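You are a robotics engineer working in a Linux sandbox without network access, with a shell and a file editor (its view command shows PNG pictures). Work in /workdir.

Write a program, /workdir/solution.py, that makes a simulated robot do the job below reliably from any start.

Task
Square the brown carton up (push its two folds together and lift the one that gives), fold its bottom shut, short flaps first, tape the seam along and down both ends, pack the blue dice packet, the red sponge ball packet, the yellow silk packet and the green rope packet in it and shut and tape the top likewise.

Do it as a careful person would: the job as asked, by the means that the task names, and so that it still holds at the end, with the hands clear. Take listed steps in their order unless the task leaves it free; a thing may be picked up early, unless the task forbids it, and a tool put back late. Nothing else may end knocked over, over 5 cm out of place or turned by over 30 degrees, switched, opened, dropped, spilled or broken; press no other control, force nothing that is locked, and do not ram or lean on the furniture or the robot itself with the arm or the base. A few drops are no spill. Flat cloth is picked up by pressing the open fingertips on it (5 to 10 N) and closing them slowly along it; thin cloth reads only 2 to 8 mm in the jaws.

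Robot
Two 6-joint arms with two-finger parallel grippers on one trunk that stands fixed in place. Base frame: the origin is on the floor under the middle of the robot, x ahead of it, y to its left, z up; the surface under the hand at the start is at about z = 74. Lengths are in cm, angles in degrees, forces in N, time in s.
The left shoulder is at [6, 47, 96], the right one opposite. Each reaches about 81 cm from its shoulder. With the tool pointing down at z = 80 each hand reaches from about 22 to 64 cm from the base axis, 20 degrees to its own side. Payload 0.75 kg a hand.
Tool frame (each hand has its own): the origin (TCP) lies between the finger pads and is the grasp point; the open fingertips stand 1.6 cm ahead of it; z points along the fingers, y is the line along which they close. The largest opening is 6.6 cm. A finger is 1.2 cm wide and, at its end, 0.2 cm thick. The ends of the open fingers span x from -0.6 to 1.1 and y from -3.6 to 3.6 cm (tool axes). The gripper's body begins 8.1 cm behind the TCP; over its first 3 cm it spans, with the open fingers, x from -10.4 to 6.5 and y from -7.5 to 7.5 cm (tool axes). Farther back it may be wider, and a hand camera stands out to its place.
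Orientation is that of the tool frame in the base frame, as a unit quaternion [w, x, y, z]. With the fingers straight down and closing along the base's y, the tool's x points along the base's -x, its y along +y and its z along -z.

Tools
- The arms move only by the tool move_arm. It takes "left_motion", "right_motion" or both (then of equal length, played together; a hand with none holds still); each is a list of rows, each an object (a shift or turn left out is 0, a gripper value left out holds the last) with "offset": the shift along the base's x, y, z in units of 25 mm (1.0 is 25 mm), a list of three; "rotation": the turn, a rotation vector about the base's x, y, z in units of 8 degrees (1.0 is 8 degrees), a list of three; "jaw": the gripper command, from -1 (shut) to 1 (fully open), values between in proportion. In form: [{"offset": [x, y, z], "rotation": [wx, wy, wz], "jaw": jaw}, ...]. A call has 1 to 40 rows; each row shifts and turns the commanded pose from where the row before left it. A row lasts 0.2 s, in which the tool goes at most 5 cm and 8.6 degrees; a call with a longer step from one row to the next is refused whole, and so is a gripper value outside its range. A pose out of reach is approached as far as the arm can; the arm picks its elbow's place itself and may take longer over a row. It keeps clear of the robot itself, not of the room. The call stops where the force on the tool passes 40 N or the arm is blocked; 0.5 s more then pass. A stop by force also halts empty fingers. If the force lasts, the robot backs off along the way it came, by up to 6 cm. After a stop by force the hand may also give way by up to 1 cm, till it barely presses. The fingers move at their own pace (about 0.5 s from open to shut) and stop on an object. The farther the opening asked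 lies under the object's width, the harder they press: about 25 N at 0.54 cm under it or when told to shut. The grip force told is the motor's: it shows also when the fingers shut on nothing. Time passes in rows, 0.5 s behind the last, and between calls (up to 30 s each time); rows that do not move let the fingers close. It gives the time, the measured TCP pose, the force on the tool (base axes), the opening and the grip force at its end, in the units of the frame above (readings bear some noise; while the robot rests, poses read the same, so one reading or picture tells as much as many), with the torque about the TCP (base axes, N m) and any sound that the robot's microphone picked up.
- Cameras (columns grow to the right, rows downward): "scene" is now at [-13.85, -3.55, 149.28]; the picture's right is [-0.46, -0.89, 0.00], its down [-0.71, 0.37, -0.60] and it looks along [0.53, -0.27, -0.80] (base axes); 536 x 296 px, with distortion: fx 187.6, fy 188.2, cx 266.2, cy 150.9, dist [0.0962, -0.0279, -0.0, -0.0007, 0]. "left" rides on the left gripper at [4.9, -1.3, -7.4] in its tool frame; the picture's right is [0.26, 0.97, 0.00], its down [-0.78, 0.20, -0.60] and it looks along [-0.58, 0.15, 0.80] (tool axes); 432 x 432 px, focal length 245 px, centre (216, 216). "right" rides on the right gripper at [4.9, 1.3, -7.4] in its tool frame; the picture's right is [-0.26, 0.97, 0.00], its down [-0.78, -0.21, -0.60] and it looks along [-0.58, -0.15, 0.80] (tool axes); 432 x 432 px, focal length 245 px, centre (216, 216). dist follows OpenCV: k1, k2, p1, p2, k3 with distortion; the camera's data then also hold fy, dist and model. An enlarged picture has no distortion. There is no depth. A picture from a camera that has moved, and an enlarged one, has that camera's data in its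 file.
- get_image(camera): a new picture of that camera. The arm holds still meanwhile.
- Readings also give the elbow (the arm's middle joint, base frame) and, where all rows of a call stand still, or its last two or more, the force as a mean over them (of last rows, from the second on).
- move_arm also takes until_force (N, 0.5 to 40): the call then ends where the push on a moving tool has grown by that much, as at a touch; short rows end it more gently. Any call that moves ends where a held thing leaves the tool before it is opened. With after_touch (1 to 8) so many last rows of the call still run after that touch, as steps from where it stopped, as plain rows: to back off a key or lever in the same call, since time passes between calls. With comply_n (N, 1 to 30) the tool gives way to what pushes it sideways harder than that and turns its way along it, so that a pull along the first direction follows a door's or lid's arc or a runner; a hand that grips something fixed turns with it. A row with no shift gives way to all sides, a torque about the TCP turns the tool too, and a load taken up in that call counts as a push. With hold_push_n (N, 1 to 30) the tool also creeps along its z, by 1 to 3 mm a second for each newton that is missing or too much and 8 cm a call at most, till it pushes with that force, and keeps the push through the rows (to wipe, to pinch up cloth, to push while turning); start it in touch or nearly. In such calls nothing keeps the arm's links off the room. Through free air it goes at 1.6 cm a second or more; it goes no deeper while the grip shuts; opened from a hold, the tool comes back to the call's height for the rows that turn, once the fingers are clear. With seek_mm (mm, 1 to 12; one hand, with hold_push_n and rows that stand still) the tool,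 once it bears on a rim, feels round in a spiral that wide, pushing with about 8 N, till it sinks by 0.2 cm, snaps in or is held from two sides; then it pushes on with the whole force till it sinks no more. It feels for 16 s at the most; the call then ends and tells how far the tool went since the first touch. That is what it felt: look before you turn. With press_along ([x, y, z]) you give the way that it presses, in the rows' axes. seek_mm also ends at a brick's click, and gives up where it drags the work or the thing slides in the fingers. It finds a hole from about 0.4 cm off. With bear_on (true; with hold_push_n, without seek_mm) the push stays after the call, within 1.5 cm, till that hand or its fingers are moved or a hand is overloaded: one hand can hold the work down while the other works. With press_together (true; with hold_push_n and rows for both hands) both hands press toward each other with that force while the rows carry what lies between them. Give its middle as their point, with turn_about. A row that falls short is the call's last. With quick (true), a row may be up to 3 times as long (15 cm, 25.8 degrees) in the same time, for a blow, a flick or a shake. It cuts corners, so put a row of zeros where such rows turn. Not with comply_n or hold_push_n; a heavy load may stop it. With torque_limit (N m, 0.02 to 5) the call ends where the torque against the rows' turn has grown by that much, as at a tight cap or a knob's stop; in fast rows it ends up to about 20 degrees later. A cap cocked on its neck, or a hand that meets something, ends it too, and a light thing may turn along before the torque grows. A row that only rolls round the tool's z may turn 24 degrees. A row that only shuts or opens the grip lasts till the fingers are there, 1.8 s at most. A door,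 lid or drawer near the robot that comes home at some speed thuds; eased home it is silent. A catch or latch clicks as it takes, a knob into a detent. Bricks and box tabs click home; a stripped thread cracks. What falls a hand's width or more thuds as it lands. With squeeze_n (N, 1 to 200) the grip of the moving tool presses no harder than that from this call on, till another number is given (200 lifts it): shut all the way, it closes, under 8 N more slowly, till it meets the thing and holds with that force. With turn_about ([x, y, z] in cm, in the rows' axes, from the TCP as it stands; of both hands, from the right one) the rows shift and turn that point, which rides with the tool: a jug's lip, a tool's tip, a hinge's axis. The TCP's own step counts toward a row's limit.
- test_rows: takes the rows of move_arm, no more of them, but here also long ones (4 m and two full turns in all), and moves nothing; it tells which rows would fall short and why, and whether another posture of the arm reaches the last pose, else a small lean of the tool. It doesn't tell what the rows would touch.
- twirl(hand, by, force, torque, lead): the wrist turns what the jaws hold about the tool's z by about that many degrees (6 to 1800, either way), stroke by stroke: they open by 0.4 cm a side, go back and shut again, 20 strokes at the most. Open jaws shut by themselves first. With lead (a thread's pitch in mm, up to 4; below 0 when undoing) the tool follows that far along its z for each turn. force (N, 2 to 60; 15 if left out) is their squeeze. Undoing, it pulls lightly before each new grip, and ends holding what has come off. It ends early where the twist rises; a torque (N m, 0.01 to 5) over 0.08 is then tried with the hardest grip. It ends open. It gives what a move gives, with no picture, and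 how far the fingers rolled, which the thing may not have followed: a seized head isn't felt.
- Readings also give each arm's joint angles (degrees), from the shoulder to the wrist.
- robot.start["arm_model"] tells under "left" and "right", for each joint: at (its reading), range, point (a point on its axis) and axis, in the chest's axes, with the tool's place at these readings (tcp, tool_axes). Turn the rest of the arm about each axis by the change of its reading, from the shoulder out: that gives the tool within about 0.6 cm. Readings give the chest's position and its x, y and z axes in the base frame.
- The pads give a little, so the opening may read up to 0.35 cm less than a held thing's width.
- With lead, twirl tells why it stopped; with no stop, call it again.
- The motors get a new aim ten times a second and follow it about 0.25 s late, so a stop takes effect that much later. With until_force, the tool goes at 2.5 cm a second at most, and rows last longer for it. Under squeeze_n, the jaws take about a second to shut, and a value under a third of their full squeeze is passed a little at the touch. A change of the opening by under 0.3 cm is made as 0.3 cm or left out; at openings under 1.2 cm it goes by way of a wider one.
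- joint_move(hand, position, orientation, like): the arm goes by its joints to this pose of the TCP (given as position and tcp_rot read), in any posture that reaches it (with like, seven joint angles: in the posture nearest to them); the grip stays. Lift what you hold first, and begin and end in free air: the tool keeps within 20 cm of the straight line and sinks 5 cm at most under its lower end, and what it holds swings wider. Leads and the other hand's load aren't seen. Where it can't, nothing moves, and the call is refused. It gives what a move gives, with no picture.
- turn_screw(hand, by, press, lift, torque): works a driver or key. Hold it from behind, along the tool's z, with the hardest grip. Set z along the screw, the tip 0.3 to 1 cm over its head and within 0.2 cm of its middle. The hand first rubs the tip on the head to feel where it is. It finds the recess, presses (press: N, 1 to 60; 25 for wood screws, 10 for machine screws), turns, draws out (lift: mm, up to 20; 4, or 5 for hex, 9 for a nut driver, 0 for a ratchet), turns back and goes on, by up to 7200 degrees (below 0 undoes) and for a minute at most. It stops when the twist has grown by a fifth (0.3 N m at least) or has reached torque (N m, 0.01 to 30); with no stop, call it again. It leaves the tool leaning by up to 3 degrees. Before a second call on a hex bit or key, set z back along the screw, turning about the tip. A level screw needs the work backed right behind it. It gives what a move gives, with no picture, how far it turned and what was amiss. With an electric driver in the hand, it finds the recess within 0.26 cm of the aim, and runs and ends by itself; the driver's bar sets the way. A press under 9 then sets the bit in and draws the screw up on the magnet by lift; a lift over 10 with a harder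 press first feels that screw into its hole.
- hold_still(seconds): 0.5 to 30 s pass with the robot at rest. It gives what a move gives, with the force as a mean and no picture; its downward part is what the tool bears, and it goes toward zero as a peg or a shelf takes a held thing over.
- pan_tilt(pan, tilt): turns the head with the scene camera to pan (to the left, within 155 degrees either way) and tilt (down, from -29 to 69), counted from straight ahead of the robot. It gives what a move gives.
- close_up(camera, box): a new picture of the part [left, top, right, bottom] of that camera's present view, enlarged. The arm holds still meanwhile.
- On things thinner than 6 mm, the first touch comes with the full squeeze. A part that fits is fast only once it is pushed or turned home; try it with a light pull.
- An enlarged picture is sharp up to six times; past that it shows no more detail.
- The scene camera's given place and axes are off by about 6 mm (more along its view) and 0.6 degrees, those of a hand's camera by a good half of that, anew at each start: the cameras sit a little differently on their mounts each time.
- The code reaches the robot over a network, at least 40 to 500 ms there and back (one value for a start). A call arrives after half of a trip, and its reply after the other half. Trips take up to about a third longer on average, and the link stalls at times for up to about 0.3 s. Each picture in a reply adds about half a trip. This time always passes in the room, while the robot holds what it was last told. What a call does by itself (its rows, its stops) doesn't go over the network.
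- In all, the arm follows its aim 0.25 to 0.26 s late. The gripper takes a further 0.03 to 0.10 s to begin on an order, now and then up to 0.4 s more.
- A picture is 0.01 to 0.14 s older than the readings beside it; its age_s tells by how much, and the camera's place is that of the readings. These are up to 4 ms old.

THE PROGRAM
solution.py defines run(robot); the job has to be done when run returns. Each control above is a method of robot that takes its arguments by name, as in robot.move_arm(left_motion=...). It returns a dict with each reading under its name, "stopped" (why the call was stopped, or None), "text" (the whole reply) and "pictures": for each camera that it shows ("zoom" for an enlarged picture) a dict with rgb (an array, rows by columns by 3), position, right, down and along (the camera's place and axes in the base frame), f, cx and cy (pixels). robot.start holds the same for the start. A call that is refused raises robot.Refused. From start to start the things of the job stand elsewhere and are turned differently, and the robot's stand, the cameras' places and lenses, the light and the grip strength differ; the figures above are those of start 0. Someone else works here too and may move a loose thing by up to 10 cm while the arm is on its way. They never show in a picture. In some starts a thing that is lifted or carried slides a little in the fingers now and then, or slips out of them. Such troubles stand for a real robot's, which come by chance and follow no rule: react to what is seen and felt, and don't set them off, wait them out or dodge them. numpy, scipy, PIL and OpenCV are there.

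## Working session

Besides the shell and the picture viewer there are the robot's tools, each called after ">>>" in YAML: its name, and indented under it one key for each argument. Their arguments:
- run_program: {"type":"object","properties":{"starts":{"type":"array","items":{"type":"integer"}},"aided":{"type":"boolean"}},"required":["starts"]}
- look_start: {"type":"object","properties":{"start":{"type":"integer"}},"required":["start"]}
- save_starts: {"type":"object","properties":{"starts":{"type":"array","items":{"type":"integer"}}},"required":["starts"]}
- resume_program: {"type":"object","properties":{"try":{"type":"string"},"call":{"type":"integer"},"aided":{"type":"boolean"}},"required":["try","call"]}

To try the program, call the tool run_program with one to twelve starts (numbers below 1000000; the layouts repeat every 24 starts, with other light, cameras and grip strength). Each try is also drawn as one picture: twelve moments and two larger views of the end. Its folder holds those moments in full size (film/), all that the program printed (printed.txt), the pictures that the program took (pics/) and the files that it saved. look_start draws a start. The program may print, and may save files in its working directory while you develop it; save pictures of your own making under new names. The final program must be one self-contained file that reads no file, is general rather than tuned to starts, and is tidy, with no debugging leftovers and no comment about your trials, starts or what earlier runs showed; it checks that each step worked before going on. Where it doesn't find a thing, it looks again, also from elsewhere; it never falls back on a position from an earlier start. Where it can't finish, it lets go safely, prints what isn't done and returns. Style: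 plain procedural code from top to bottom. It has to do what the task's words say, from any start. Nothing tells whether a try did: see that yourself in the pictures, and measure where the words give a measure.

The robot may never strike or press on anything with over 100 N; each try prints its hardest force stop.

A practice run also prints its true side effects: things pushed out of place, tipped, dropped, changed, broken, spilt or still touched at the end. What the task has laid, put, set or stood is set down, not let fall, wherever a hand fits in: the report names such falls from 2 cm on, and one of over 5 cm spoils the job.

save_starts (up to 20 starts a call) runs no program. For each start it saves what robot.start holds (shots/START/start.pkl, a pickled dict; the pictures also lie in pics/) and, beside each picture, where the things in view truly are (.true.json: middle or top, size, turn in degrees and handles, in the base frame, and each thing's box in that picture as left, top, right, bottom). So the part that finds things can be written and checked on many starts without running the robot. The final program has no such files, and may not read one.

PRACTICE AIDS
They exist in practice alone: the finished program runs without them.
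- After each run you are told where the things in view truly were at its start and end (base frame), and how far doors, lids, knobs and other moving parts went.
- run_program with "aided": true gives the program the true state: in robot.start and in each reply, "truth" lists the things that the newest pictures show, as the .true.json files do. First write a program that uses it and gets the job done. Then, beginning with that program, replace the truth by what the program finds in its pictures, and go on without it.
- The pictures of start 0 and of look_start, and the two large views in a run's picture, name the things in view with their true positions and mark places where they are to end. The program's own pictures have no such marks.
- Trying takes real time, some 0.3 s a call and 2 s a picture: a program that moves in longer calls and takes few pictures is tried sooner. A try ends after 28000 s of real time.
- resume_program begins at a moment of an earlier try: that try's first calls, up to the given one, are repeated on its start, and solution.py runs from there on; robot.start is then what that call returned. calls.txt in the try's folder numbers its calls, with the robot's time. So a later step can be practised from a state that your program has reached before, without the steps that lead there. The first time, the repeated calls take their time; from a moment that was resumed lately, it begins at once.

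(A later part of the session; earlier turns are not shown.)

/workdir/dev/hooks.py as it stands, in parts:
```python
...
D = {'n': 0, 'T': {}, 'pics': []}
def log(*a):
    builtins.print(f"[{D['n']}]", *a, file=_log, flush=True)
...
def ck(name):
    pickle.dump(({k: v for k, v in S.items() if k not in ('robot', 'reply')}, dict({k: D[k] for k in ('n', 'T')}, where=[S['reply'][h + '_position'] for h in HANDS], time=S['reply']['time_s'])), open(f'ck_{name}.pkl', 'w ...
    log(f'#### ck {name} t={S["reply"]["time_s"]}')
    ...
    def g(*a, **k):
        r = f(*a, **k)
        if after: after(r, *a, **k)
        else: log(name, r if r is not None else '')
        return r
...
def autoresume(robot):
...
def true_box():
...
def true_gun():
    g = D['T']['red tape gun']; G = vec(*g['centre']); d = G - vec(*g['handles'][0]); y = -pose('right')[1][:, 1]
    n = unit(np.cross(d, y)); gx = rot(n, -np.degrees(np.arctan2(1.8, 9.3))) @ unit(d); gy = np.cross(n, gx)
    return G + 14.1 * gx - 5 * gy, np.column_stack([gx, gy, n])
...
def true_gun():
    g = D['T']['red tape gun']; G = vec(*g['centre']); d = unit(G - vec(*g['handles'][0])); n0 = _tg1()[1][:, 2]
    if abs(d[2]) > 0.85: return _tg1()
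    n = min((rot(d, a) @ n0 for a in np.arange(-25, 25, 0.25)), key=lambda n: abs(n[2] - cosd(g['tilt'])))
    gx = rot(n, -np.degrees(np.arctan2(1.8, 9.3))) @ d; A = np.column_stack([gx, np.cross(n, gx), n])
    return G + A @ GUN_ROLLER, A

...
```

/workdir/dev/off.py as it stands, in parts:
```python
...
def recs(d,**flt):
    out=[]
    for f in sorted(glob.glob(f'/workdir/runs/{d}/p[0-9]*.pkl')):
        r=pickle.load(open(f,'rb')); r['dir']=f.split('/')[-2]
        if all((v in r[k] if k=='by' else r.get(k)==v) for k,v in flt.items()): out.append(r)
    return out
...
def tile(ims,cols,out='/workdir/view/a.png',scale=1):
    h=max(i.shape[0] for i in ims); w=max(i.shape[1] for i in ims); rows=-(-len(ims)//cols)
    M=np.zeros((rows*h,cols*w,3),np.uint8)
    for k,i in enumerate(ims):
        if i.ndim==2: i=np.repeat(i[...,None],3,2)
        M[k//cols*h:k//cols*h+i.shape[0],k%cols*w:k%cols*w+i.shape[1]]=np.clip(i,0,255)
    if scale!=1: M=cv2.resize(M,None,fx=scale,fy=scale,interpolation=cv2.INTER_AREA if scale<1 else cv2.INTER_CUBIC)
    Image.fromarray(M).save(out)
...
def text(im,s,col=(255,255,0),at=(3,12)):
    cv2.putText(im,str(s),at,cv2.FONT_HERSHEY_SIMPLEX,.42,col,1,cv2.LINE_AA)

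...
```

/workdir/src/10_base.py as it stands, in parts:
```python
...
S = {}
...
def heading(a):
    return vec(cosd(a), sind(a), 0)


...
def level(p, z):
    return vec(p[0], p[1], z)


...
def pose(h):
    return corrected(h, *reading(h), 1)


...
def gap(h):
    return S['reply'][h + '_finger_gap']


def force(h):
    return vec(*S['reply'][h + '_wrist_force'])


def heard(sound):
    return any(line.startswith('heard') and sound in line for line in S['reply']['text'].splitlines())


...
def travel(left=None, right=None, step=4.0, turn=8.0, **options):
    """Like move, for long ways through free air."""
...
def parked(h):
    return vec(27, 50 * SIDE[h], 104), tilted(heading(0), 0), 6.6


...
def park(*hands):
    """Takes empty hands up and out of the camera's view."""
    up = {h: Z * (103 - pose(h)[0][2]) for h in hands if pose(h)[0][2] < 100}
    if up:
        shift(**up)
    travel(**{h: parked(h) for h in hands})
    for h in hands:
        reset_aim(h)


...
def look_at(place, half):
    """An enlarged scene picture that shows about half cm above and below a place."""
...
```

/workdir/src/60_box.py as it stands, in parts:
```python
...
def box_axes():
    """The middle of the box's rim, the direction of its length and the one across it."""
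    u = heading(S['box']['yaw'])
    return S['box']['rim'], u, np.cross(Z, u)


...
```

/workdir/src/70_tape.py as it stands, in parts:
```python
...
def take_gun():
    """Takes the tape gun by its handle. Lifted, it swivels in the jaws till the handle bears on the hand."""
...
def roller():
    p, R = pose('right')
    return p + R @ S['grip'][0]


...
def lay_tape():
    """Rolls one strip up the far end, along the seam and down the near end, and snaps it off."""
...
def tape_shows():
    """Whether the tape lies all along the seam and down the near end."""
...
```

```bash
cd /workdir && cat dev/hooks.py dev/f4.py dev/drv.py dev/off.py
```

```text
# ================================================================ DEV
import re, pickle, builtins, time, sys, glob, traceback
np.set_printoptions(precision=1, suppress=True, linewidth=200)
_log = open('log.txt', 'w')
D = {'n': 0, 'T': {}, 'pics': []}
def log(*a):
    builtins.print(f"[{D['n']}]", *a, file=_log, flush=True)
def _truth(r):
    for t in r.get('truth') or []: D['T'][t['name']] = t
def call(name, **args):
    r = getattr(S['robot'], name)(**args)
    D['n'] += 1
    if 'left_position' in r: S['reply'] = r
    _truth(r)
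    if name in ('close_up', 'get_image'):
        f = sys._getframe(1); st = []
        while f and len(st) < 5: st.append(f.f_code.co_name); f = f.f_back
        pic = list(r['pictures'].values())[0]
        rec = dict(n=D['n'], by=st, tag=D.get('tag'), stage=D.get('stage'), cam=args['camera'], pic={k: v for k, v in pic.items()}, T={k: dict(v) for k, v in D['T'].items()},
                   seen=[t['name'] for t in r.get('truth') or []], reply={k: v for k, v in S['reply'].items() if k not in ('pictures', 'truth', 'arm_model')},
                   S={k: v for k, v in S.items() if k not in ('robot', 'reply', 'scene', 'back', 'sights', 'heard')})
        pickle.dump(rec, open(f"p{D['n']:04d}.pkl", 'wb'))
    elif 'text' in r:
        extra = [l for l in r['text'].split('\n') if l and not l.startswith(('time_s', 'left_', 'right_', 'chest', 'head', 'left joints', 'right joints', 'stops so far', 'stopped in'))]
        ex = ' / '.join(extra)
        if r.get('stopped') and 'until_force' not in args: log('  STOP', re.sub(r'the force on the tool passed its limit|\(the readings.*', '', str(r['stopped']))[11:90], sys._getframe(2).f_code.co_name, sys._getframe(3).f_code.co_name)
        ex = re.sub(r'hand out of reach, approached as far as the arm can: |\(1 is at the shoulder\)', '', ex)
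        if ex and ('short by' in ex or ('heard' in ex and 'heard: rip' not in ex) or D.get('verbose')): log('  >>', ex[:160])
    return r
def show(tag='', hands=HANDS):
    r = S['reply']; s = f"{tag} t={r['time_s']}"
    for h in hands:
        p, R = pose(h); cp, cR = aim(h)
        s += f" | {h[0]} p{p} e{p-cp} a{norm(rotvec(R@cR.T)):.1f} F{vec(*r[h+'_wrist_force'])} g{gap(h)}"
    log(s)
def ck(name):
    pickle.dump(({k: v for k, v in S.items() if k not in ('robot', 'reply')}, dict({k: D[k] for k in ('n', 'T')}, where=[S['reply'][h + '_position'] for h in HANDS], time=S['reply']['time_s'])), open(f'ck_{name}.pkl', 'wb'))
    log(f'#### ck {name} t={S["reply"]["time_s"]}')
def resume(robot, run, name):
    s, d = pickle.load(open(glob.glob(f'/workdir/runs/{run:03d}_*/ck_{name}.pkl')[0], 'rb'))
    S.update(dict(crept=set())); S.update(s); D.update(d); S['robot'] = robot; S['reply'] = robot.start; _truth(robot.start)
def ang():
    o = [''.join(w[0] for w in n.split()[2:]) + f"={t['now']:.0f}" for n, t in sorted(D['T'].items()) if 'now' in t]
    c = D['T'].get('brown carton')
    log('     A', ' '.join(o), *([c['centre'], c['yaw'], c['tilt']] if c else []))
def tr(*names):
    for n, t in D['T'].items():
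        if any(k in n for k in names): log('     T', n.replace('brown carton', 'bc'), t.get('centre', t.get('top')), *[f'{k}={t[k]}' for k in ('yaw', 'tilt', 'now') if k in t])
_call0 = call
def call(name, **args):
    old = {k: vec(*t['centre']) for k, t in D['T'].items() if 'centre' in t}
    r = _call0(name, **args)
    for t in r.get('truth') or []:
        n = t['name']
        if n in old and n in D.get('seen', ()) and ('packet' in n or n in ('brown carton', 'red tape gun', 'stock tray', 'carton leaflet')):
            d = norm(vec(*t['centre']) - old[n]); near = min(norm(pose(h)[0] - old[n]) for h in HANDS)
            held = n == 'brown carton' or gap('right') < 5 or gap('left') < 5
            if d > 1.0 and (not held or n in ('stock tray', 'carton leaflet')): log('  MOVED', n, old[n], t['centre'], f'hand {near:.0f}', [f.name for f in traceback.extract_stack()[-5:-1]])
    D['seen'] = [t['name'] for t in r.get('truth') or []]
    return r
def traced(name, after=None):
    f = globals()[name]
    def g(*a, **k):
        r = f(*a, **k)
        if after: after(r, *a, **k)
        else: log(name, r if r is not None else '')
        return r
    globals()[name] = g
def _cmp(name, r, t, period, fix=None):
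    if r is None: log(name, 'NOT FOUND'); return
    if t is None: log(name, r[0], f'{r[1]:.0f}'); return
    c = vec(*t['centre']) + (fix(t) if fix else 0)
    log(name, r[0], f'{r[1]:.0f}', 'err', (r[0] - c)[:2], f"{wrap(r[1] - t['yaw'], period):.0f}")
traced('find_flat', lambda r: _cmp('flat', r, D['T'].get('brown carton'), 360, lambda t: heading(t['yaw']) * 7.5))
traced('find_gun', lambda r: _cmp('gun', r, D['T'].get('red tape gun'), 360))
traced('find_packet', lambda r, n, *a: _cmp(n, r, ([t for k, t in D['T'].items() if k.startswith(n) and 'packet' in k] or [None])[0], 180))
traced('fit_errors', lambda r, v: log('cal', r[0], f'{r[1]:.2f}'))
traced('touch_down', lambda r, h, *a: log('touch', h, r, f'tip z {min((pose(h)[0] + FINGERS[[0,1,2,3,8,9,10,11]] * vec(1, gap(h) / 6.6 + .03, 1) @ pose(h)[1].T)[:, 2]):.2f}'))
def stage(name):
    D['stage'] = name; ck(name)

def DBG(tag, *a, half=22, at=None):
    if not D.get('dbg'): return
    show(f'{tag} {[np.round(x,1).tolist() if not isinstance(x,dict) else x for x in a] if a else ""}')
    if D['dbg'] > 1:
        c = D['T'].get('brown carton'); P = at if at is not None else D.get('at', vec(40, -18, 82))
        look_at(P, half)
    ang()

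def autoresume(robot):
    best = None
    for f in glob.glob('/workdir/runs/*/ck_*.pkl'):
        d, name = f.rsplit('/', 1); name = name[3:-4]
        if int(d.split('/')[-1][:3]) < 55: continue
        l = [l for l in open(d + '/log.txt') if f'#### ck {name} t=' in l]
        if not l: continue
        dt = abs(float(l[-1].split(' t=')[1]) - robot.start['time_s'])
        if dt > 8: continue
        s, dd = pickle.load(open(f, 'rb'))
        e = sum(norm(vec(*w) - robot.start[h + '_position']) for h, w in zip(HANDS, dd.get('where', [s['aim'][h][0] for h in HANDS]))) + 0.1 * dt
        if best is None or e < best[0]: best = (e, s, dd, d, name)
    e, s, dd, d, name = best
    S.update(crept=set()); S.update(s); D.update(dd); S['robot'] = robot; S['reply'] = robot.start; _truth(robot.start); log(d[14:], name, f'{e:.2f}')
    return name

def true_box():
    T = D['T']; a = vec(*T['brown carton']['centre']); c = T['brown carton']; b = S['box']
    P = {n[13:]: t for n, t in T.items() if n.startswith('brown carton ') and n in D['seen']}
    yaw = wrap(c['yaw'], 180, b['yaw']); u = heading(yaw); w = np.cross(Z, u)
    bw = [t['now'] for n, t in P.items() if n == 'back wall'] + [180 - t['now'] for n, t in P.items() if n in ('left wall', 'right wall')]
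    back = [vec(*P['back wall']['centre'])] if 'back wall' in P else [vec(*t['pivot']) for n, t in P.items() if n.startswith('back') and 'flap' in n and not b.get('lying')]
    skew = b.get('skew', 0)
    if back:
        m = (a + back[0]) / 2; d = back[0] - a
        skew = -wrap(bearing(d) - yaw - 90, 180) if not b.get('lying') else np.degrees(np.arctan2(d @ u, d[2]))
    else: m = a + w * 7.65 * np.sign((b['rim'] - a) @ w)
    flaps = b['flaps'].copy()
    if not b.get('lying'):
        for n, t in P.items():
            d = vec(*t.get('centre', m)) - m
            if 'flap' in n and ('bottom' in n) == (b['rim'][2] > 88):
                k = (0 if d @ u > 0 else 1) if n.split()[0] in ('left', 'right') else (2 if d @ w > 0 else 3)
                flaps[k] = t['now']
    return dict(rim=level(m, b['rim'][2]), yaw=yaw, skew=skew, flaps=flaps, wall=180 - bw[0] if bw else 90, tilt=c['tilt'], z=m[2])
def _see_truth():
    b = S['box']; look_at(level(b['rim'], b['rim'][2] - 3), 22); t = true_box()
    log('box', t['rim'], f"{t['yaw']:.0f}", t['flaps'], f"skew {t['skew']:.0f} tilt {t['tilt']} z {t['z']:.1f}")
    b.update(rim=t['rim'], yaw=t['yaw'], flaps=t['flaps'], skew=t['skew'])
if 'see_box' not in globals(): see_box = _see_truth
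_call1 = call
def call(name, **args):
    r = _call1(name, **args)
    if name == 'move_arm' and D.get('dbg') == 3 and not D['stage'].startswith('tape') and min(pose(h)[0][2] for h in HANDS) < D.get('zmax', 97) and not any(f.name in ('come_down','travel','touch_down') for f in traceback.extract_stack()[-6:]):
        look_at(D.get('at', vec(40, -18, 82)), D.get('half', 22))
        s = ''
        for h in HANDS:
            if h + '_motion' in args:
                p, R = pose(h); s += f" {h[0]}{p + R @ TIPS} F{np.round(vec(*S['reply'][h + '_wrist_force'])).astype(int)}"
        T = D['T']; o = [''.join(w[0] for w in n.split()[2:]) + f"={t['now']:.0f}" for n, t in sorted(T.items()) if 'now' in t and n in D['seen'] and abs(t['now']) > 3 and n.split()[2:] not in (['back', 'wall'],)]
        c = T.get('brown carton'); log(s, *o, c['centre'], c['yaw'], c['tilt'])
    return r

def true_gun():
    g = D['T']['red tape gun']; G = vec(*g['centre']); d = G - vec(*g['handles'][0]); y = -pose('right')[1][:, 1]
    n = unit(np.cross(d, y)); gx = rot(n, -np.degrees(np.arctan2(1.8, 9.3))) @ unit(d); gy = np.cross(n, gx)
    return G + 14.1 * gx - 5 * gy, np.column_stack([gx, gy, n])
def _gun_truth():
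    p, R = pose('right'); look_at(p + R @ S['grip'][0] * 0.5, 19); c, G = true_gun()
    S['grip'] = R.T @ (c - p), R.T @ G; log('gun in hand', S['grip'][0], 'gx', S['grip'][1][:, 0].round(2).tolist(), 'model', gun_in_hand(45)[0], gun_in_hand(45)[1][:, 0].round(2).tolist())
if 'measure_gun' not in globals(): measure_gun = _gun_truth
def DBG_ROLL(place, lean, lag):
    if not D.get('dbg'): return
    rim, u, w = box_axes(); B = np.column_stack([u, w, Z]); p, R = pose('right')
    s = 'RIP' if heard('rip') else ''
    if D['dbg'] > 2:
        look_at(level(rim, rim[2] + 2), 20); c = D['T']['brown carton']; g = D['T']['red tape gun']; s += f" gun {g['tilt']} {g['yaw']:.0f}"
    log(f" {(place - rim) @ B} {lean} est {(roller() - rim) @ B} lag {lag @ B} skew {rotvec(R @ roller_at(place, lean)[1].T) @ B} tw {S['twist'] @ B} F{np.round(force('right') @ B).astype(int)}", s)
traced('measure_gun', lambda r: log('seat', S['seat'], f'{r:.0f}', 'true tilt', D['T']['red tape gun']['tilt'], 'est %.1f' % (90 - abs(np.degrees(np.arcsin((pose('right')[1] @ S['grip'][1])[2, 2]))))))

traced('packet_near', lambda r, h, n, *a: _cmp(h + ' sees ' + n, r, ([t for k, t in D['T'].items() if k.startswith(n) and 'packet' in k] or [None])[0], 180))

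def DBG_FLIP(point, goals):
    if not D.get('dbg'): return
    rim, u, w = box_axes(); B = np.column_stack([u, w, Z])
    log('  flip', point, *[f"{h[0]} {(pose(h)[0] - g[0]) @ B} {rotvec(pose(h)[1] @ g[1].T) @ B} F{force(h) @ w:.0f}" for h, g in goals.items()])

def from_picture(robot, run, n):
    r = pickle.load(open(glob.glob(f'/workdir/runs/{run:03d}_*/p{n:04d}.pkl')[0], 'rb'))
    s, d = pickle.load(open(sorted(glob.glob(f'/workdir/runs/{run:03d}_*/ck_*.pkl'))[0], 'rb'))
    S.update(s); S.update(r['S']); D.update(n=n, T=r['T'], stage='tape', seen=r['seen']); S['robot'] = robot; S['reply'] = robot.start

def _box_after(r, cam, expected, *a):
    f, fit = r; keep = S.get('box'); S['box'] = f
    try:
        t = true_box(); e = '' if f['lying'] else f"err {(f['rim'] - t['rim'])[:2]}"
        log('box', f['rim'], f"{f['yaw']:.0f} fit {fit:.2f}", e, f"{f['yaw'] - t['yaw']:.0f} skew {f['skew']:.0f}/{t['skew']:.0f}", f['flaps'].round().astype(int), t['flaps'].round().astype(int), *([f"wall {t['wall']:.0f}"] if f['lying'] else [f"TILT {t['tilt']}"] if abs(t['tilt'] - 90) > 1 else []))
    except Exception as e: log('box', f, fit)
    S['box'] = keep
traced('fit_box', _box_after)
_tg1 = true_gun
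def true_gun():
    g = D['T']['red tape gun']; G = vec(*g['centre']); d = unit(G - vec(*g['handles'][0])); n0 = _tg1()[1][:, 2]
    if abs(d[2]) > 0.85: return _tg1()
    n = min((rot(d, a) @ n0 for a in np.arange(-25, 25, 0.25)), key=lambda n: abs(n[2] - cosd(g['tilt'])))
    gx = rot(n, -np.degrees(np.arctan2(1.8, 9.3))) @ d; A = np.column_stack([gx, np.cross(n, gx), n])
    return G + A @ GUN_ROLLER, A

traced('gun_lies_at'); traced('tape_shows'); traced('start_tape'); traced('push_folds', lambda r, *a: log('push_folds', a[2], r))

def s_cal(): calibrate()
def s_survey(): survey()
def s_room(): make_room()
def s_square(): square_up()
def s_stand(): D['at']=level(work_place(ACROSS),86); stand_up()
def s_short(): D['at']=S['box']['rim']; fold_short_flaps()
def s_tuck(): D['at']=S['box']['rim']; tuck_short_flaps()
def s_long(): D['at']=S['box']['rim']; fold_long_flaps()
def s_tape(): D['at']=S['box']['rim']; tape_seam()
def s_flip(): D['at']=level(S['box']['rim'],87); turn_over()
def s_flare(): spread_long_flaps()
def s_pack(): pack(); tr('packet')
s_short2,s_tuck2,s_long2,s_tape2=s_short,s_tuck,s_long,s_tape
def s_home(): slide_gun(*S['gun home'])
STEPS=['cal','survey','room','square','stand','short','tuck','long','tape','flip','flare','pack','short2','tuck2','long2','tape2','home']
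def run(robot):
    if robot.start['time_s']>0: name=autoresume(robot); name=RENAME.get(name,name)
    else: begin(robot); name=STEPS[0]
    try:
        for k in range(STEPS.index(name),len(STEPS)):
            n=STEPS[k]
            if n!=name: stage(n)
            if n==STOP: return
            D['stage']=n; D['dbg']=DBGS.get(n,0); globals()['s_'+n]()
        stage('end')
    except Trouble as e: log('TROUBLE',e)
# offline helpers
import sys,glob,pickle,os,io
sys.path.insert(0,'/workdir/dev')
for _f in sorted(glob.glob('/workdir/src/*.py')): exec(compile(open(_f).read(),_f,'exec'))
np.set_printoptions(precision=2,suppress=True,linewidth=200)
from PIL import Image
def recs(d,**flt):
    out=[]
    for f in sorted(glob.glob(f'/workdir/runs/{d}/p[0-9]*.pkl')):
        r=pickle.load(open(f,'rb')); r['dir']=f.split('/')[-2]
        if all((v in r[k] if k=='by' else r.get(k)==v) for k,v in flt.items()): out.append(r)
    return out
def use(r):
    S.update(r['S']); S['reply']=r['reply']
    return camera(r['pic'],S['lens']) if r['cam']=='scene' else r['pic']
def tile(ims,cols,out='/workdir/view/a.png',scale=1):
    h=max(i.shape[0] for i in ims); w=max(i.shape[1] for i in ims); rows=-(-len(ims)//cols)
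    M=np.zeros((rows*h,cols*w,3),np.uint8)
    for k,i in enumerate(ims):
        if i.ndim==2: i=np.repeat(i[...,None],3,2)
        M[k//cols*h:k//cols*h+i.shape[0],k%cols*w:k%cols*w+i.shape[1]]=np.clip(i,0,255)
    if scale!=1: M=cv2.resize(M,None,fx=scale,fy=scale,interpolation=cv2.INTER_AREA if scale<1 else cv2.INTER_CUBIC)
    Image.fromarray(M).save(out)
def line(im,cam,P,col=(0,255,0),closed=False,k=1):
    uv=project(cam,np.array(P))*k+(k-1)/2
    cv2.polylines(im,[np.round(uv*16).astype(np.int32)],closed,col,1,cv2.LINE_AA,4)
def text(im,s,col=(255,255,0),at=(3,12)):
    cv2.putText(im,str(s),at,cv2.FONT_HERSHEY_SIMPLEX,.42,col,1,cv2.LINE_AA)

def offcal(R):
    global look_at
    keep=look_at; views=[]
    for r in R:
        h=r['tag'] if r['tag'] in HANDS else None
        if 'sight' in r['by']: h=min(HANDS,key=lambda h:abs(r['reply'][h+'_position'][2]-89))
        if h:
            cam=use(r); look_at=lambda *a:cam; views.append(sight(h))
    look_at=keep
    return fit_errors(views)

def tgun(r):
    g = r['T']['red tape gun']; G = vec(*g['centre']); d = G - vec(*g['handles'][0]); y = -pose('right')[1][:, 1]
    n = unit(np.cross(d, y)); gx = rot(n, -np.degrees(np.arctan2(1.8, 9.3))) @ unit(d); gy = np.cross(n, gx)
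    return G, np.column_stack([gx, gy, n])

def tgun2(r):
    g = r['T']['red tape gun']; G = vec(*g['centre']); d = unit(G - vec(*g['handles'][0])); n0 = tgun(r)[1][:, 2]
    n = min((rot(d, a) @ n0 for a in np.arange(-25, 25, 0.25)), key=lambda n: abs(n[2] - cosd(g['tilt'])))
    gx = rot(n, -np.degrees(np.arctan2(1.8, 9.3))) @ d
    return G, np.column_stack([gx, np.cross(n, gx), n])
```

```bash
cd /workdir && cat src/20_see.py && cat dev/x1.py mk.sh
```

```text
# ---------------------------------------------------------------- finding things in pictures

# Length, width and height of each packet.
PACKETS = {'blue': (8.5, 4.2, 2.8), 'red': (7.8, 4.6, 3.8), 'yellow': (11, 3.6, 2.4), 'green': (9.5, 4, 3.4)}
TRAY_FLOOR = TABLE + 0.6


def block(x, y, z):
    return np.array([(a, b, c) for a in x for b in y for c in z], float)


def drum(x, y, radius, z):
    return np.array([vec(x, y, c) + heading(a) * radius for a in range(0, 360, 15) for c in z])


# The tape gun in its own axes: x from the handle to the roller, z along the roll's axis.
GUN_HANDLE = block((-15.35, -3.3), (-2.9, -0.7), (-1.5, 1.5))
GUN_HUB = drum(3.5, 0.75, 3.7, (2.5,))
GUN_ROLL = drum(3.5, 0.75, 5.5, (-2.4, 2.4))
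GUN_ROLLER = vec(14.1, -5.0, 0)
GUN_TAPE = np.vstack([drum(14.1, -5.0, 1.25, (-2.4, 2.4)), block((7.6,), (4.4,), (-2.4, 2.4))])
GUN_HEIGHT = TABLE + 2.9


def colours(rgb):
    """Maps of what each pixel of a picture looks like, mostly from 0 to 1."""
    logs = np.log(cv2.GaussianBlur(rgb.astype(np.float32), (0, 0), 0.7) + 4)
    r, b = logs[..., 0] - logs[..., 1], logs[..., 2] - logs[..., 1]
    light = np.log(rgb.astype(np.float32).sum(-1) + 12)

    def over(v, width=0.2):
        return np.clip(0.5 + v / width, 0, 1)

    wood = S.get('wood', vec(0.24, -0.45))
    unlike = np.hypot(r - wood[0], b - wood[1])
    return {'blue': over(-0.1 - r) * over(b - 0.25),
            'red': over(r - 0.68),
            'yellow': over(-0.95 - b, 0.4) * over(0.38 - r, 0.1),
            'green': over(-0.22 - r) * over(-0.1 - b),
            'orange': over(r - wood[0] - 0.1, 0.1) * over(wood[1] - 0.15 - b, 0.15),
            'robot': over(0.25 - np.hypot(r, b), 0.1) * over(S.get('glow', 5.7) - 0.5 - light),
            'other': np.clip(unlike / 0.25, 0, 1),
            'card': np.clip((r + b - wood.sum()) / 0.07, -1, 2) * over(0.2 - unlike, 0.1),
            'slot': np.clip(cv2.morphologyEx(light, cv2.MORPH_BLACKHAT, np.ones((11, 11))) / 0.5, 0, 1),
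            'light': light, 'r': r, 'b': b}


def sample(image, uv):
    return ndimage.map_coordinates(image, [uv[..., 1], uv[..., 0]], order=1, mode='nearest')


def plan_view(cam, image, middle, half, cell):
    """A map of the picture laid out on the level plane through middle: rows along x, columns along y."""
    x, y = np.mgrid[-half[0]:half[0] + 1, -half[1]:half[1] + 1] * cell
    uv = project(cam, middle + np.stack([x, y, 0 * x], -1)).astype(np.float32)
    return cv2.remap(np.float32(image), uv[..., 0], uv[..., 1], cv2.INTER_LINEAR, borderMode=cv2.BORDER_REPLICATE)


def match(cam, model, middle, reach, yaws, cell):
    """The place near middle and the turn at which a model fits a picture best, and how well.

    The model lists (map, weight, convex solids): inside the solids' outline that map is high.
    """
    maps = colours(cam['rgb'])
    size = max(np.linalg.norm(s, axis=1).max() for _, _, solids in model for s in solids)
    half = int(1.2 * size / cell) + 10
    span = (np.ones(2) * reach / cell).astype(int)
    views = [plan_view(cam, maps[name], middle, span + half, cell) for name, _, _ in model]
    best = None, None, -np.inf
    for yaw in yaws:
        score = 0
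        for view, (_, weight, solids) in zip(views, model):
            mask = np.zeros((2 * half + 1,) * 2, np.uint8)
            for solid in solids:
                rays = middle + solid @ rot(Z, yaw).T - cam['place']
                shadow = cam['place'] + rays * (middle[2] - cam['place'][2]) / rays[:, 2:] - middle
                corners = np.round((shadow[:, 1::-1] / cell + half) * 16).astype(np.int32)
                cv2.fillConvexPoly(mask, cv2.convexHull(corners), 255, cv2.LINE_AA, 4)
            mask = mask.astype(np.float32) / 255
            band = mask - cv2.GaussianBlur(mask, (0, 0), 4)
            score = score + cv2.matchTemplate(view, band, cv2.TM_CCORR) * weight / (band * mask).sum()
        if score.max() > best[2]:
            at = np.unravel_index(score.argmax(), score.shape) - span
            best = middle + vec(*at, 0) * cell, float(yaw), float(score.max())
    return best


def silhouette(cam, solids):
    """How much of each pixel some convex solids cover."""
    mask = np.zeros(cam['rgb'].shape[:2], np.uint8)
    for solid in solids:
        corners = np.round(project(cam, solid) * 16).astype(np.int32)
        cv2.fillConvexPoly(mask, cv2.convexHull(corners), 255, cv2.LINE_AA, 4)
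    return mask.astype(np.float32) / 255


def climb(score, x, steps, rounds=9):
    """Goes uphill from x in random directions, in steps that shrink from round to round."""
    chance, best = np.random.default_rng(0), score(x)
    for size in np.geomspace(1, 0.06, rounds):
        for _ in range(14 * len(x)):
            step = chance.normal(size=len(x)) * steps * size * (chance.random(len(x)) < 0.6)
            for trial in (x + step, x - step):
                value = score(trial)
                if value > best:
                    x, best = trial, value
                    break
    return x, best


def locate(model, middle, reach, yaws, half, least):
    """Finds a model in a wide picture and measures it in a close one. None if it is not there."""
    cam = look_at(middle, min(34, half + 0.6 * np.max(reach)))
    place, yaw, _ = match(cam, model, middle, reach, yaws, 0.4)
    place, yaw, _ = match(cam, model, place, 3, yaw + np.arange(-9, 10, 3), 0.2)
    if np.max(reach) > 6:
        cam = look_at(place, half)
    place, yaw, score = match(cam, model, place, 1.5, yaw + np.arange(-4, 4.1, 1), 0.12)
    return (place, yaw) if score > least else None


def flat_model():
    slots = [block((-3.75, -3.25), (5.1 * s, 12.4 * s), (0.4,)) for s in (1, -1)]
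    crease = block((-3.75, -3.25), (-4.5, 4.5), (0.4,))
    sheet = block((-18.5, 18.5), (-12.45, 12.45), (-0.5, 0))
    return [('card', 0.6, [sheet]), ('slot', 0.5, slots), ('slot', -0.3, [crease])]


def gun_model():
    return [('red', 0.7, [GUN_HANDLE, GUN_HUB]), ('orange', 0.3, [GUN_ROLL])]


def packet_model(name):
    return [(name, 1, [block(*[(-v / 2, v / 2) for v in PACKETS[name]])])]


def tray_model():
    return [('other', 1, [block((-9.9, 9.9), (-12.9, 12.9), (0,))])]


def find_flat():
    """The middle of the flat carton and the heading from its left fold to its right one."""
    return locate(flat_model(), vec(45, -18, TABLE + 0.7), (18, 28), range(0, 360, 6), 19, 0.3)


def find_gun():
    return locate(gun_model(), vec(47, -42, GUN_HEIGHT), (22, 28), range(0, 360, 10), 14, 0.4)


def gun_lies_at(place, yaw):
    """Whether the gun's roll still shows at its place, with a hand over its handle."""
    model = [('red', 0.5, [GUN_HUB]), ('orange', 0.5, [GUN_ROLL])]
    found, _, score = match(look_at(place, 14), model, place, 5, [yaw], 0.2)
    return score < 0.25 or norm(found - place) < 1.3


def find_packet(name, middle, reach, floor):
    """A packet's middle and the heading of its length."""
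    middle = level(middle, floor + PACKETS[name][2] / 2)
    return locate(packet_model(name), middle, reach, range(0, 180, 12), 10, 0.3)


def find_table_edge(cam):
    """The x at which the table's top begins."""
    middle = vec(30, -20, TABLE)
    maps = colours(cam['rgb'])
    other, light = (np.median(plan_view(cam, maps[k], middle, (24, 40), 0.5), axis=1) for k in ('other', 'light'))
    off = np.flatnonzero((other > 0.7) | (light < np.median(light[-10:]) - 0.6))
    return middle[0] + 0.5 * (off[-1] - 23) if len(off) else middle[0] - 12
def run(robot):
    from_picture(robot,95,923); D['dbg']=0
    rim,u,w=box_axes(); D['at']=rim; B=np.column_stack([u,w,Z])
    at=lambda a,h: rim+u*a+Z*h+w*0.3
    L=8
    for F in (2,3,4,5,6,8):
        roll_along([(at(15.5,3),L,0)]*2); measure_gun()
        roll_along([(at(15, z), L, 0) for z in (0, -2.5, -4.5, -5.3)])
        roll_along([(at(12.6, -5.3), L, k) for k in (1, -0.1)]); s=''
        for z in (-5.3,-4,-2.6,-1.2):
            move(right=tool_at(at(12.5,z)+S['lag'],turned(S['twist'])@roller_at(rim,L)[1],S['grip'][0]),step=0.4,still=3,hold_push_n=F,press_along=(-u).tolist())
            n=int(heard('rip')); look_at(at(12,6),15); c,G=true_gun()
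            s+=f" | {n} e{(roller()-rim)@B} F{force('right')@u:.0f} l{np.degrees(np.arctan2(G[:,0]@u,-G[2,0])):.0f} p{(pose('right')[0]-roller_at(at(12.6,z),L)[0])@u:.1f}"
        log(F,s,D['T']['brown carton']['centre'])
        S['lag']-=u*(S['lag']@u)
        roll_along([(at(17,-1),L,0),(at(17,5),L,0),(at(16,11),L,0)],gain=0); reset_aim('right')
#!/bin/bash
cd /workdir; cat src/*.py dev/hooks.py "$@" > solution.py; python3 -m py_compile solution.py && echo built
```

```bash
cd /workdir && cat dev/tl.py; cat > /tmp/a.py <<'E'
exec(open('/workdir/dev/off.py').read())
ims=[]
for d,ns in (('102_start0',(331,343,370,634)),('102_start21',(349,462,463,551)),('102_start4',(419,420,621,622)),('102_start7',(350,390,391,528))):
    R={r['n']:r for r in recs(d)}
    for n in ns:
        k=min(R,key=lambda m:abs(m-n)); im=R[k]['pic']['rgb'].copy(); text(im,f'{d[4:]} {k} {R[k]["by"][1]} {R[k]["by"][2]}'); ims.append(im)
tile(ims,4,scale=0.9)
E
python3 /tmp/a.py
```

```text
import sys
exec(open('/workdir/dev/off.py').read())
# usage: tl.py run first last cols [scale]
R=[r for r in recs(sys.argv[1]) if int(sys.argv[2])<=r['n']<=int(sys.argv[3])]
ims=[]
for r in R:
    im=r['pic']['rgb'].copy(); text(im,f"{r['dir']} {r['n']} {r['by'][1] if len(r['by'])>1 else ''} {r['by'][2] if len(r['by'])>2 else ''}"); ims.append(im)
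tile(ims,int(sys.argv[4]),scale=float(sys.argv[5]) if len(sys.argv)>5 else 1)
print(len(ims), ims[0].shape)
```

View /workdir/view/a.png

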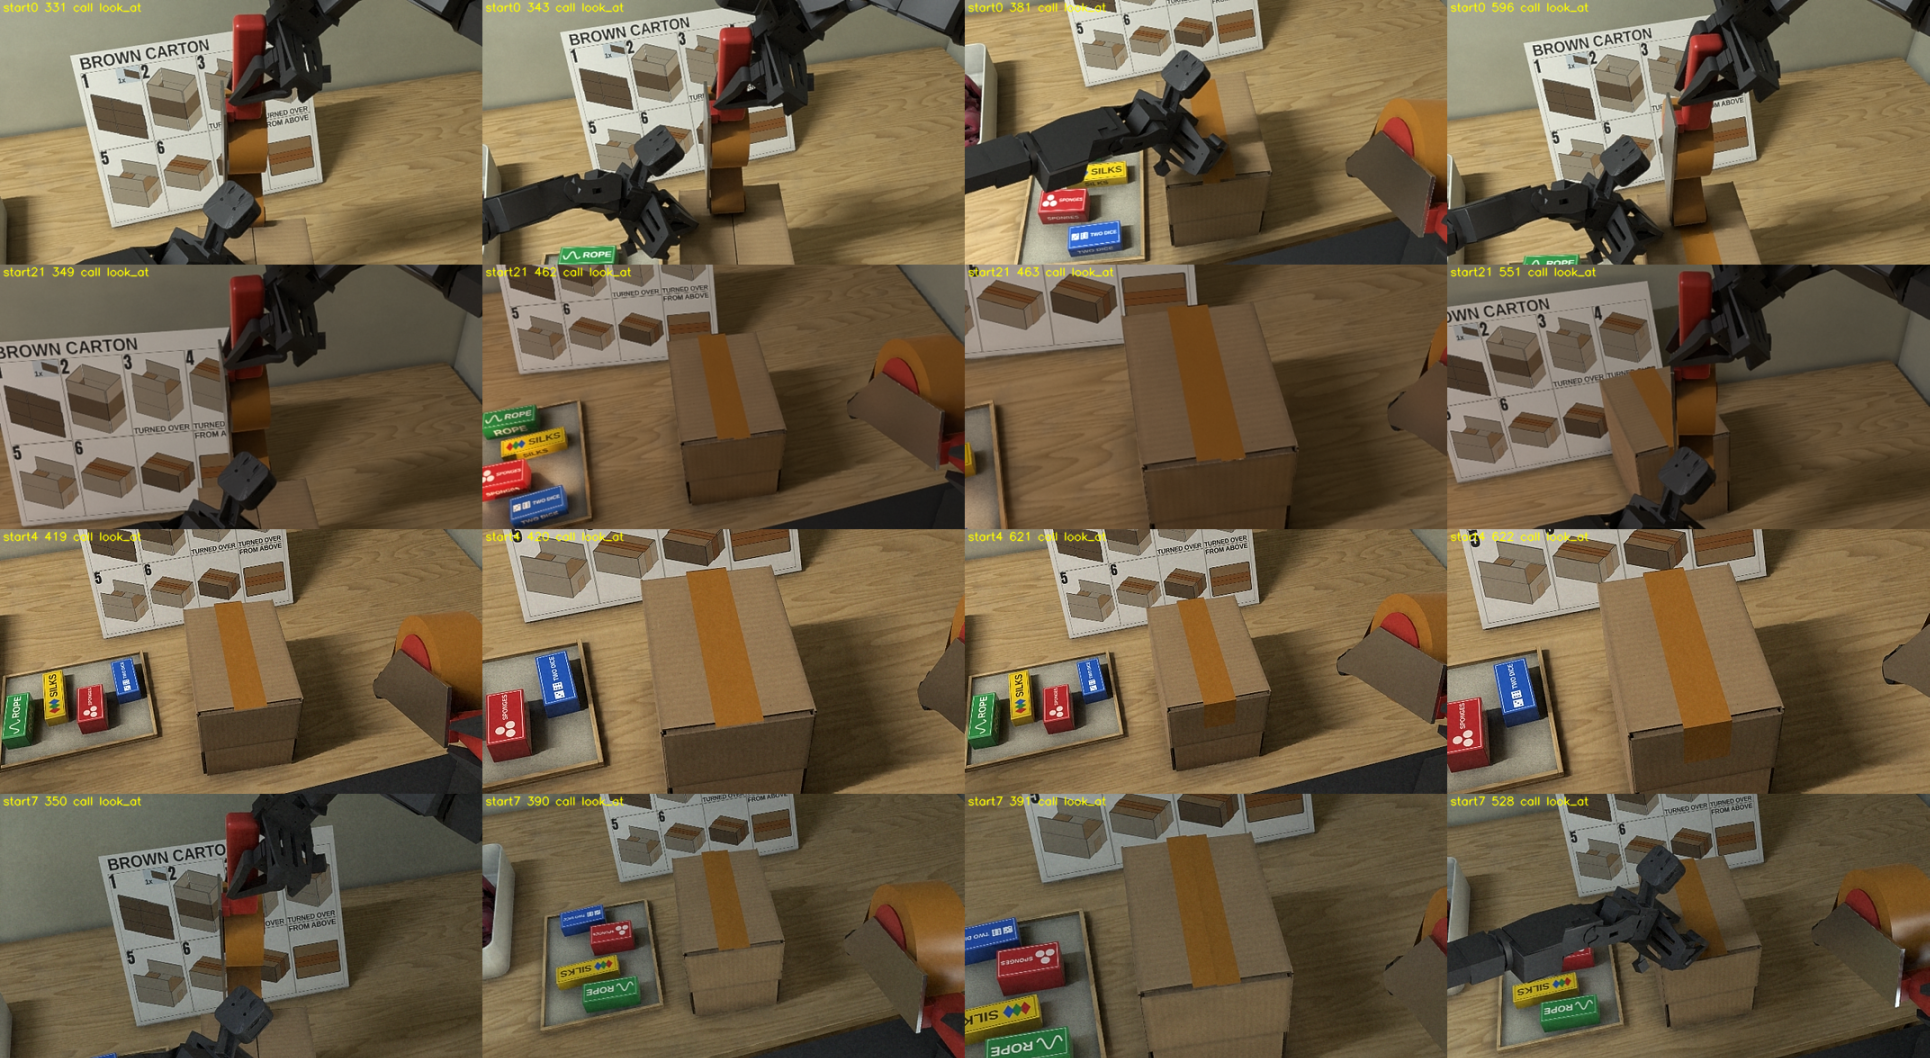

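```bash
cd /workdir && cat >> dev/hooks.py <<'E'

def troller():
    look_at(level(S['box']['rim'], S['box']['rim'][2] + 4), 24); t = true_box(); c, G = true_gun()
    u = heading(t['yaw']); B = np.column_stack([u, np.cross(Z, u), Z]); p, R = pose('right'); g = R.T @ G
    rim0 = D.setdefault('rim0', t['rim'])
    return dict(r=(c - t['rim']) @ B, lean=np.degrees(np.arctan2(G[:, 0] @ u, -G[2, 0])), side=np.degrees(np.arcsin(G[:, 0] @ B[:, 1])),
                sw=np.degrees(np.arctan2(g[2, 0], g[0, 0])), pry=np.degrees(np.arcsin(g[1, 0])), box=((t['rim'] - rim0) @ B)[:2], yaw=t['yaw'], tilt=t['tilt'], B=B)
def DBG_ROLL(place, lean, lag=None):
    if not D.get('dbg'): return
    rim, u, w = box_axes(); B = np.column_stack([u, w, Z])
    s = ''.join(k[0].upper() for k in ('rip', 'snap') if heard(k)); t = troller()
    log(f"{(place - rim) @ B} {lean:.0f} e{(roller() - rim) @ B} T{t['r']} l{t['lean']:.0f} sw{t['sw']:.0f} pry{t['pry']:.0f} g{gap('right'):.2f} b{t['box']} {t['yaw']:.0f} F{np.round(force('right') @ B).astype(int)} L{force('left')[2]:.0f}", s)
E
python3 - <<'E'
import re
s=open('/workdir/src/10_base.py').read()
s=s.replace('''    travel(**{h: parked(h) for h in hands})
    for h in hands:''','''    if hands:
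        travel(**{h: parked(h) for h in hands})
    for h in hands:''')
open('/workdir/src/10_base.py','w').write(s)
E
cat > dev/x1.py <<'E'
def run(robot):
    autoresume(robot); D['stage']='tape'; D['at']=S['box']['rim']
    take_gun(); ck('gun'); D['dbg']=1
    globals()['DBG']=lambda *a,**k: log(a[0])
    f=start_tape
    globals()['start_tape']=lambda *a: f(*a) or True
    lay_tape(); tape_shows()
E
./mk.sh dev/x1.py
```

```text
built
```

>>> resume_program:
  try: "102_start0"
  call: 241
  aided: true

```text
start 0: the program ran to its end; ended at 575 s after 116 calls; force stops 0; side effects: post gun is still touched; picture: runs/103_start0/film.png
truly, at the start (base frame, cm): brown carton middle [41.4, -26.1, 74.2], turned -71.0 degrees; blue dice packet middle [30.9, 4.9, 76.0], turned -96.0 degrees; brown carton inside top [37.2, -27.6, 81.8], turned -71.0 degrees; red sponge ball packet middle [38.2, 9.2, 76.5], turned -101.0 degrees; yellow silk packet middle [43.9, 3.2, 75.8], turned -97.0 degrees; green rope packet middle [50.7, 6.2, 76.3], turned -102.0 degrees; stock tray middle [40.7, 5.8, 74.6], turned -99.0 degrees; brown carton left bottom flap middle [32.3, -25.5, 74.8], turned to 0.0 degrees (shut 90.0, open 0.0); brown carton front bottom flap middle [33.0, -29.0, 74.2], turned to 0.0 degrees (shut 90.0, open 0.0); brown carton left wall middle [40.3, -22.8, 74.8], turned to 2.0 degrees (shut 90.0, open 0.0); brown carton back bottom flap middle [37.9, -43.2, 75.1], turned to 0.0 degrees (shut 90.0, open 0.0); brown carton back wall middle [46.3, -40.3, 75.1], turned to 178.0 degrees (shut 90.0, open 0.0); brown carton left top flap middle [48.3, -20.0, 74.8], turned to 0.0 degrees (shut 90.0, open 0.0); brown carton front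 top flap middle [49.8, -23.2, 74.2], turned to 0.0 degrees (shut 90.0, open 0.0); brown carton back top flap middle [54.7, -37.4, 75.1], turned to 0.0 degrees (shut 90.0, open 0.0); red tape gun middle [48.2, -57.3, 76.9], turned 7.0 degrees
truly, at the end (base frame, cm): brown carton middle [38.2, -23.9, 86.6], turned -7.0 degrees; blue dice packet middle [30.9, 4.9, 76.0], turned -96.0 degrees; brown carton inside top [39.2, -16.3, 91.1], turned -7.0 degrees; red sponge ball packet middle [38.2, 9.2, 76.5], turned -101.0 degrees; yellow silk packet middle [43.9, 3.2, 75.8], turned -97.0 degrees; green rope packet middle [50.7, 6.2, 76.3], turned -102.0 degrees; red tape gun middle [7.2, -28.2, 114.6], turned -9.0 degrees; brown carton left bottom flap middle [31.7, -15.2, 91.3], turned to 91.1 degrees (shut 90.0, open 0.0); brown carton left wall middle [27.9, -14.8, 86.6], turned to 91.6 degrees (shut 90.0, open 0.0); brown carton front bottom flap middle [38.7, -20.1, 91.7], turned to 90.1 degrees (shut 90.0, open 0.0)
truly, parts that move: brown carton left bottom flap turns from 90 (shut) to 0 (open) degrees: 0 at the start, 0 to 169.3 on the way, 91.1 at the end; brown carton front bottom flap turns from 90 (shut) to 0 (open) degrees: 0 at the start, -2.4 to 90.4 on the way, 90.1 at the end; brown carton left wall turns from 90 (shut) to 0 (open) degrees: 2 at the start, 2 to 135 on the way, 91.6 at the end; brown carton back bottom flap turns from 90 (shut) to 0 (open) degrees: 0 at the start, -4.1 to 90.4 on the way, 90.3 at the end; brown carton back wall turns from 90 (shut) to 0 (open) degrees: 178 at the start, 45 to 178 on the way, 88.4 at the end; brown carton left top flap turns from 90 (shut) to 0 (open) degrees: 0 at the start, 0 to 0 on the way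, 0 at the end; brown carton front top flap turns from 90 (shut) to 0 (open) degrees: 0 at the start, 0 to 3.9 on the way, 1.1 at the end; brown carton back top flap turns from 90 (shut) to 0 (open) degrees: 0 at the start, -1 to 1.9 on the way, 1.1 at the end
```

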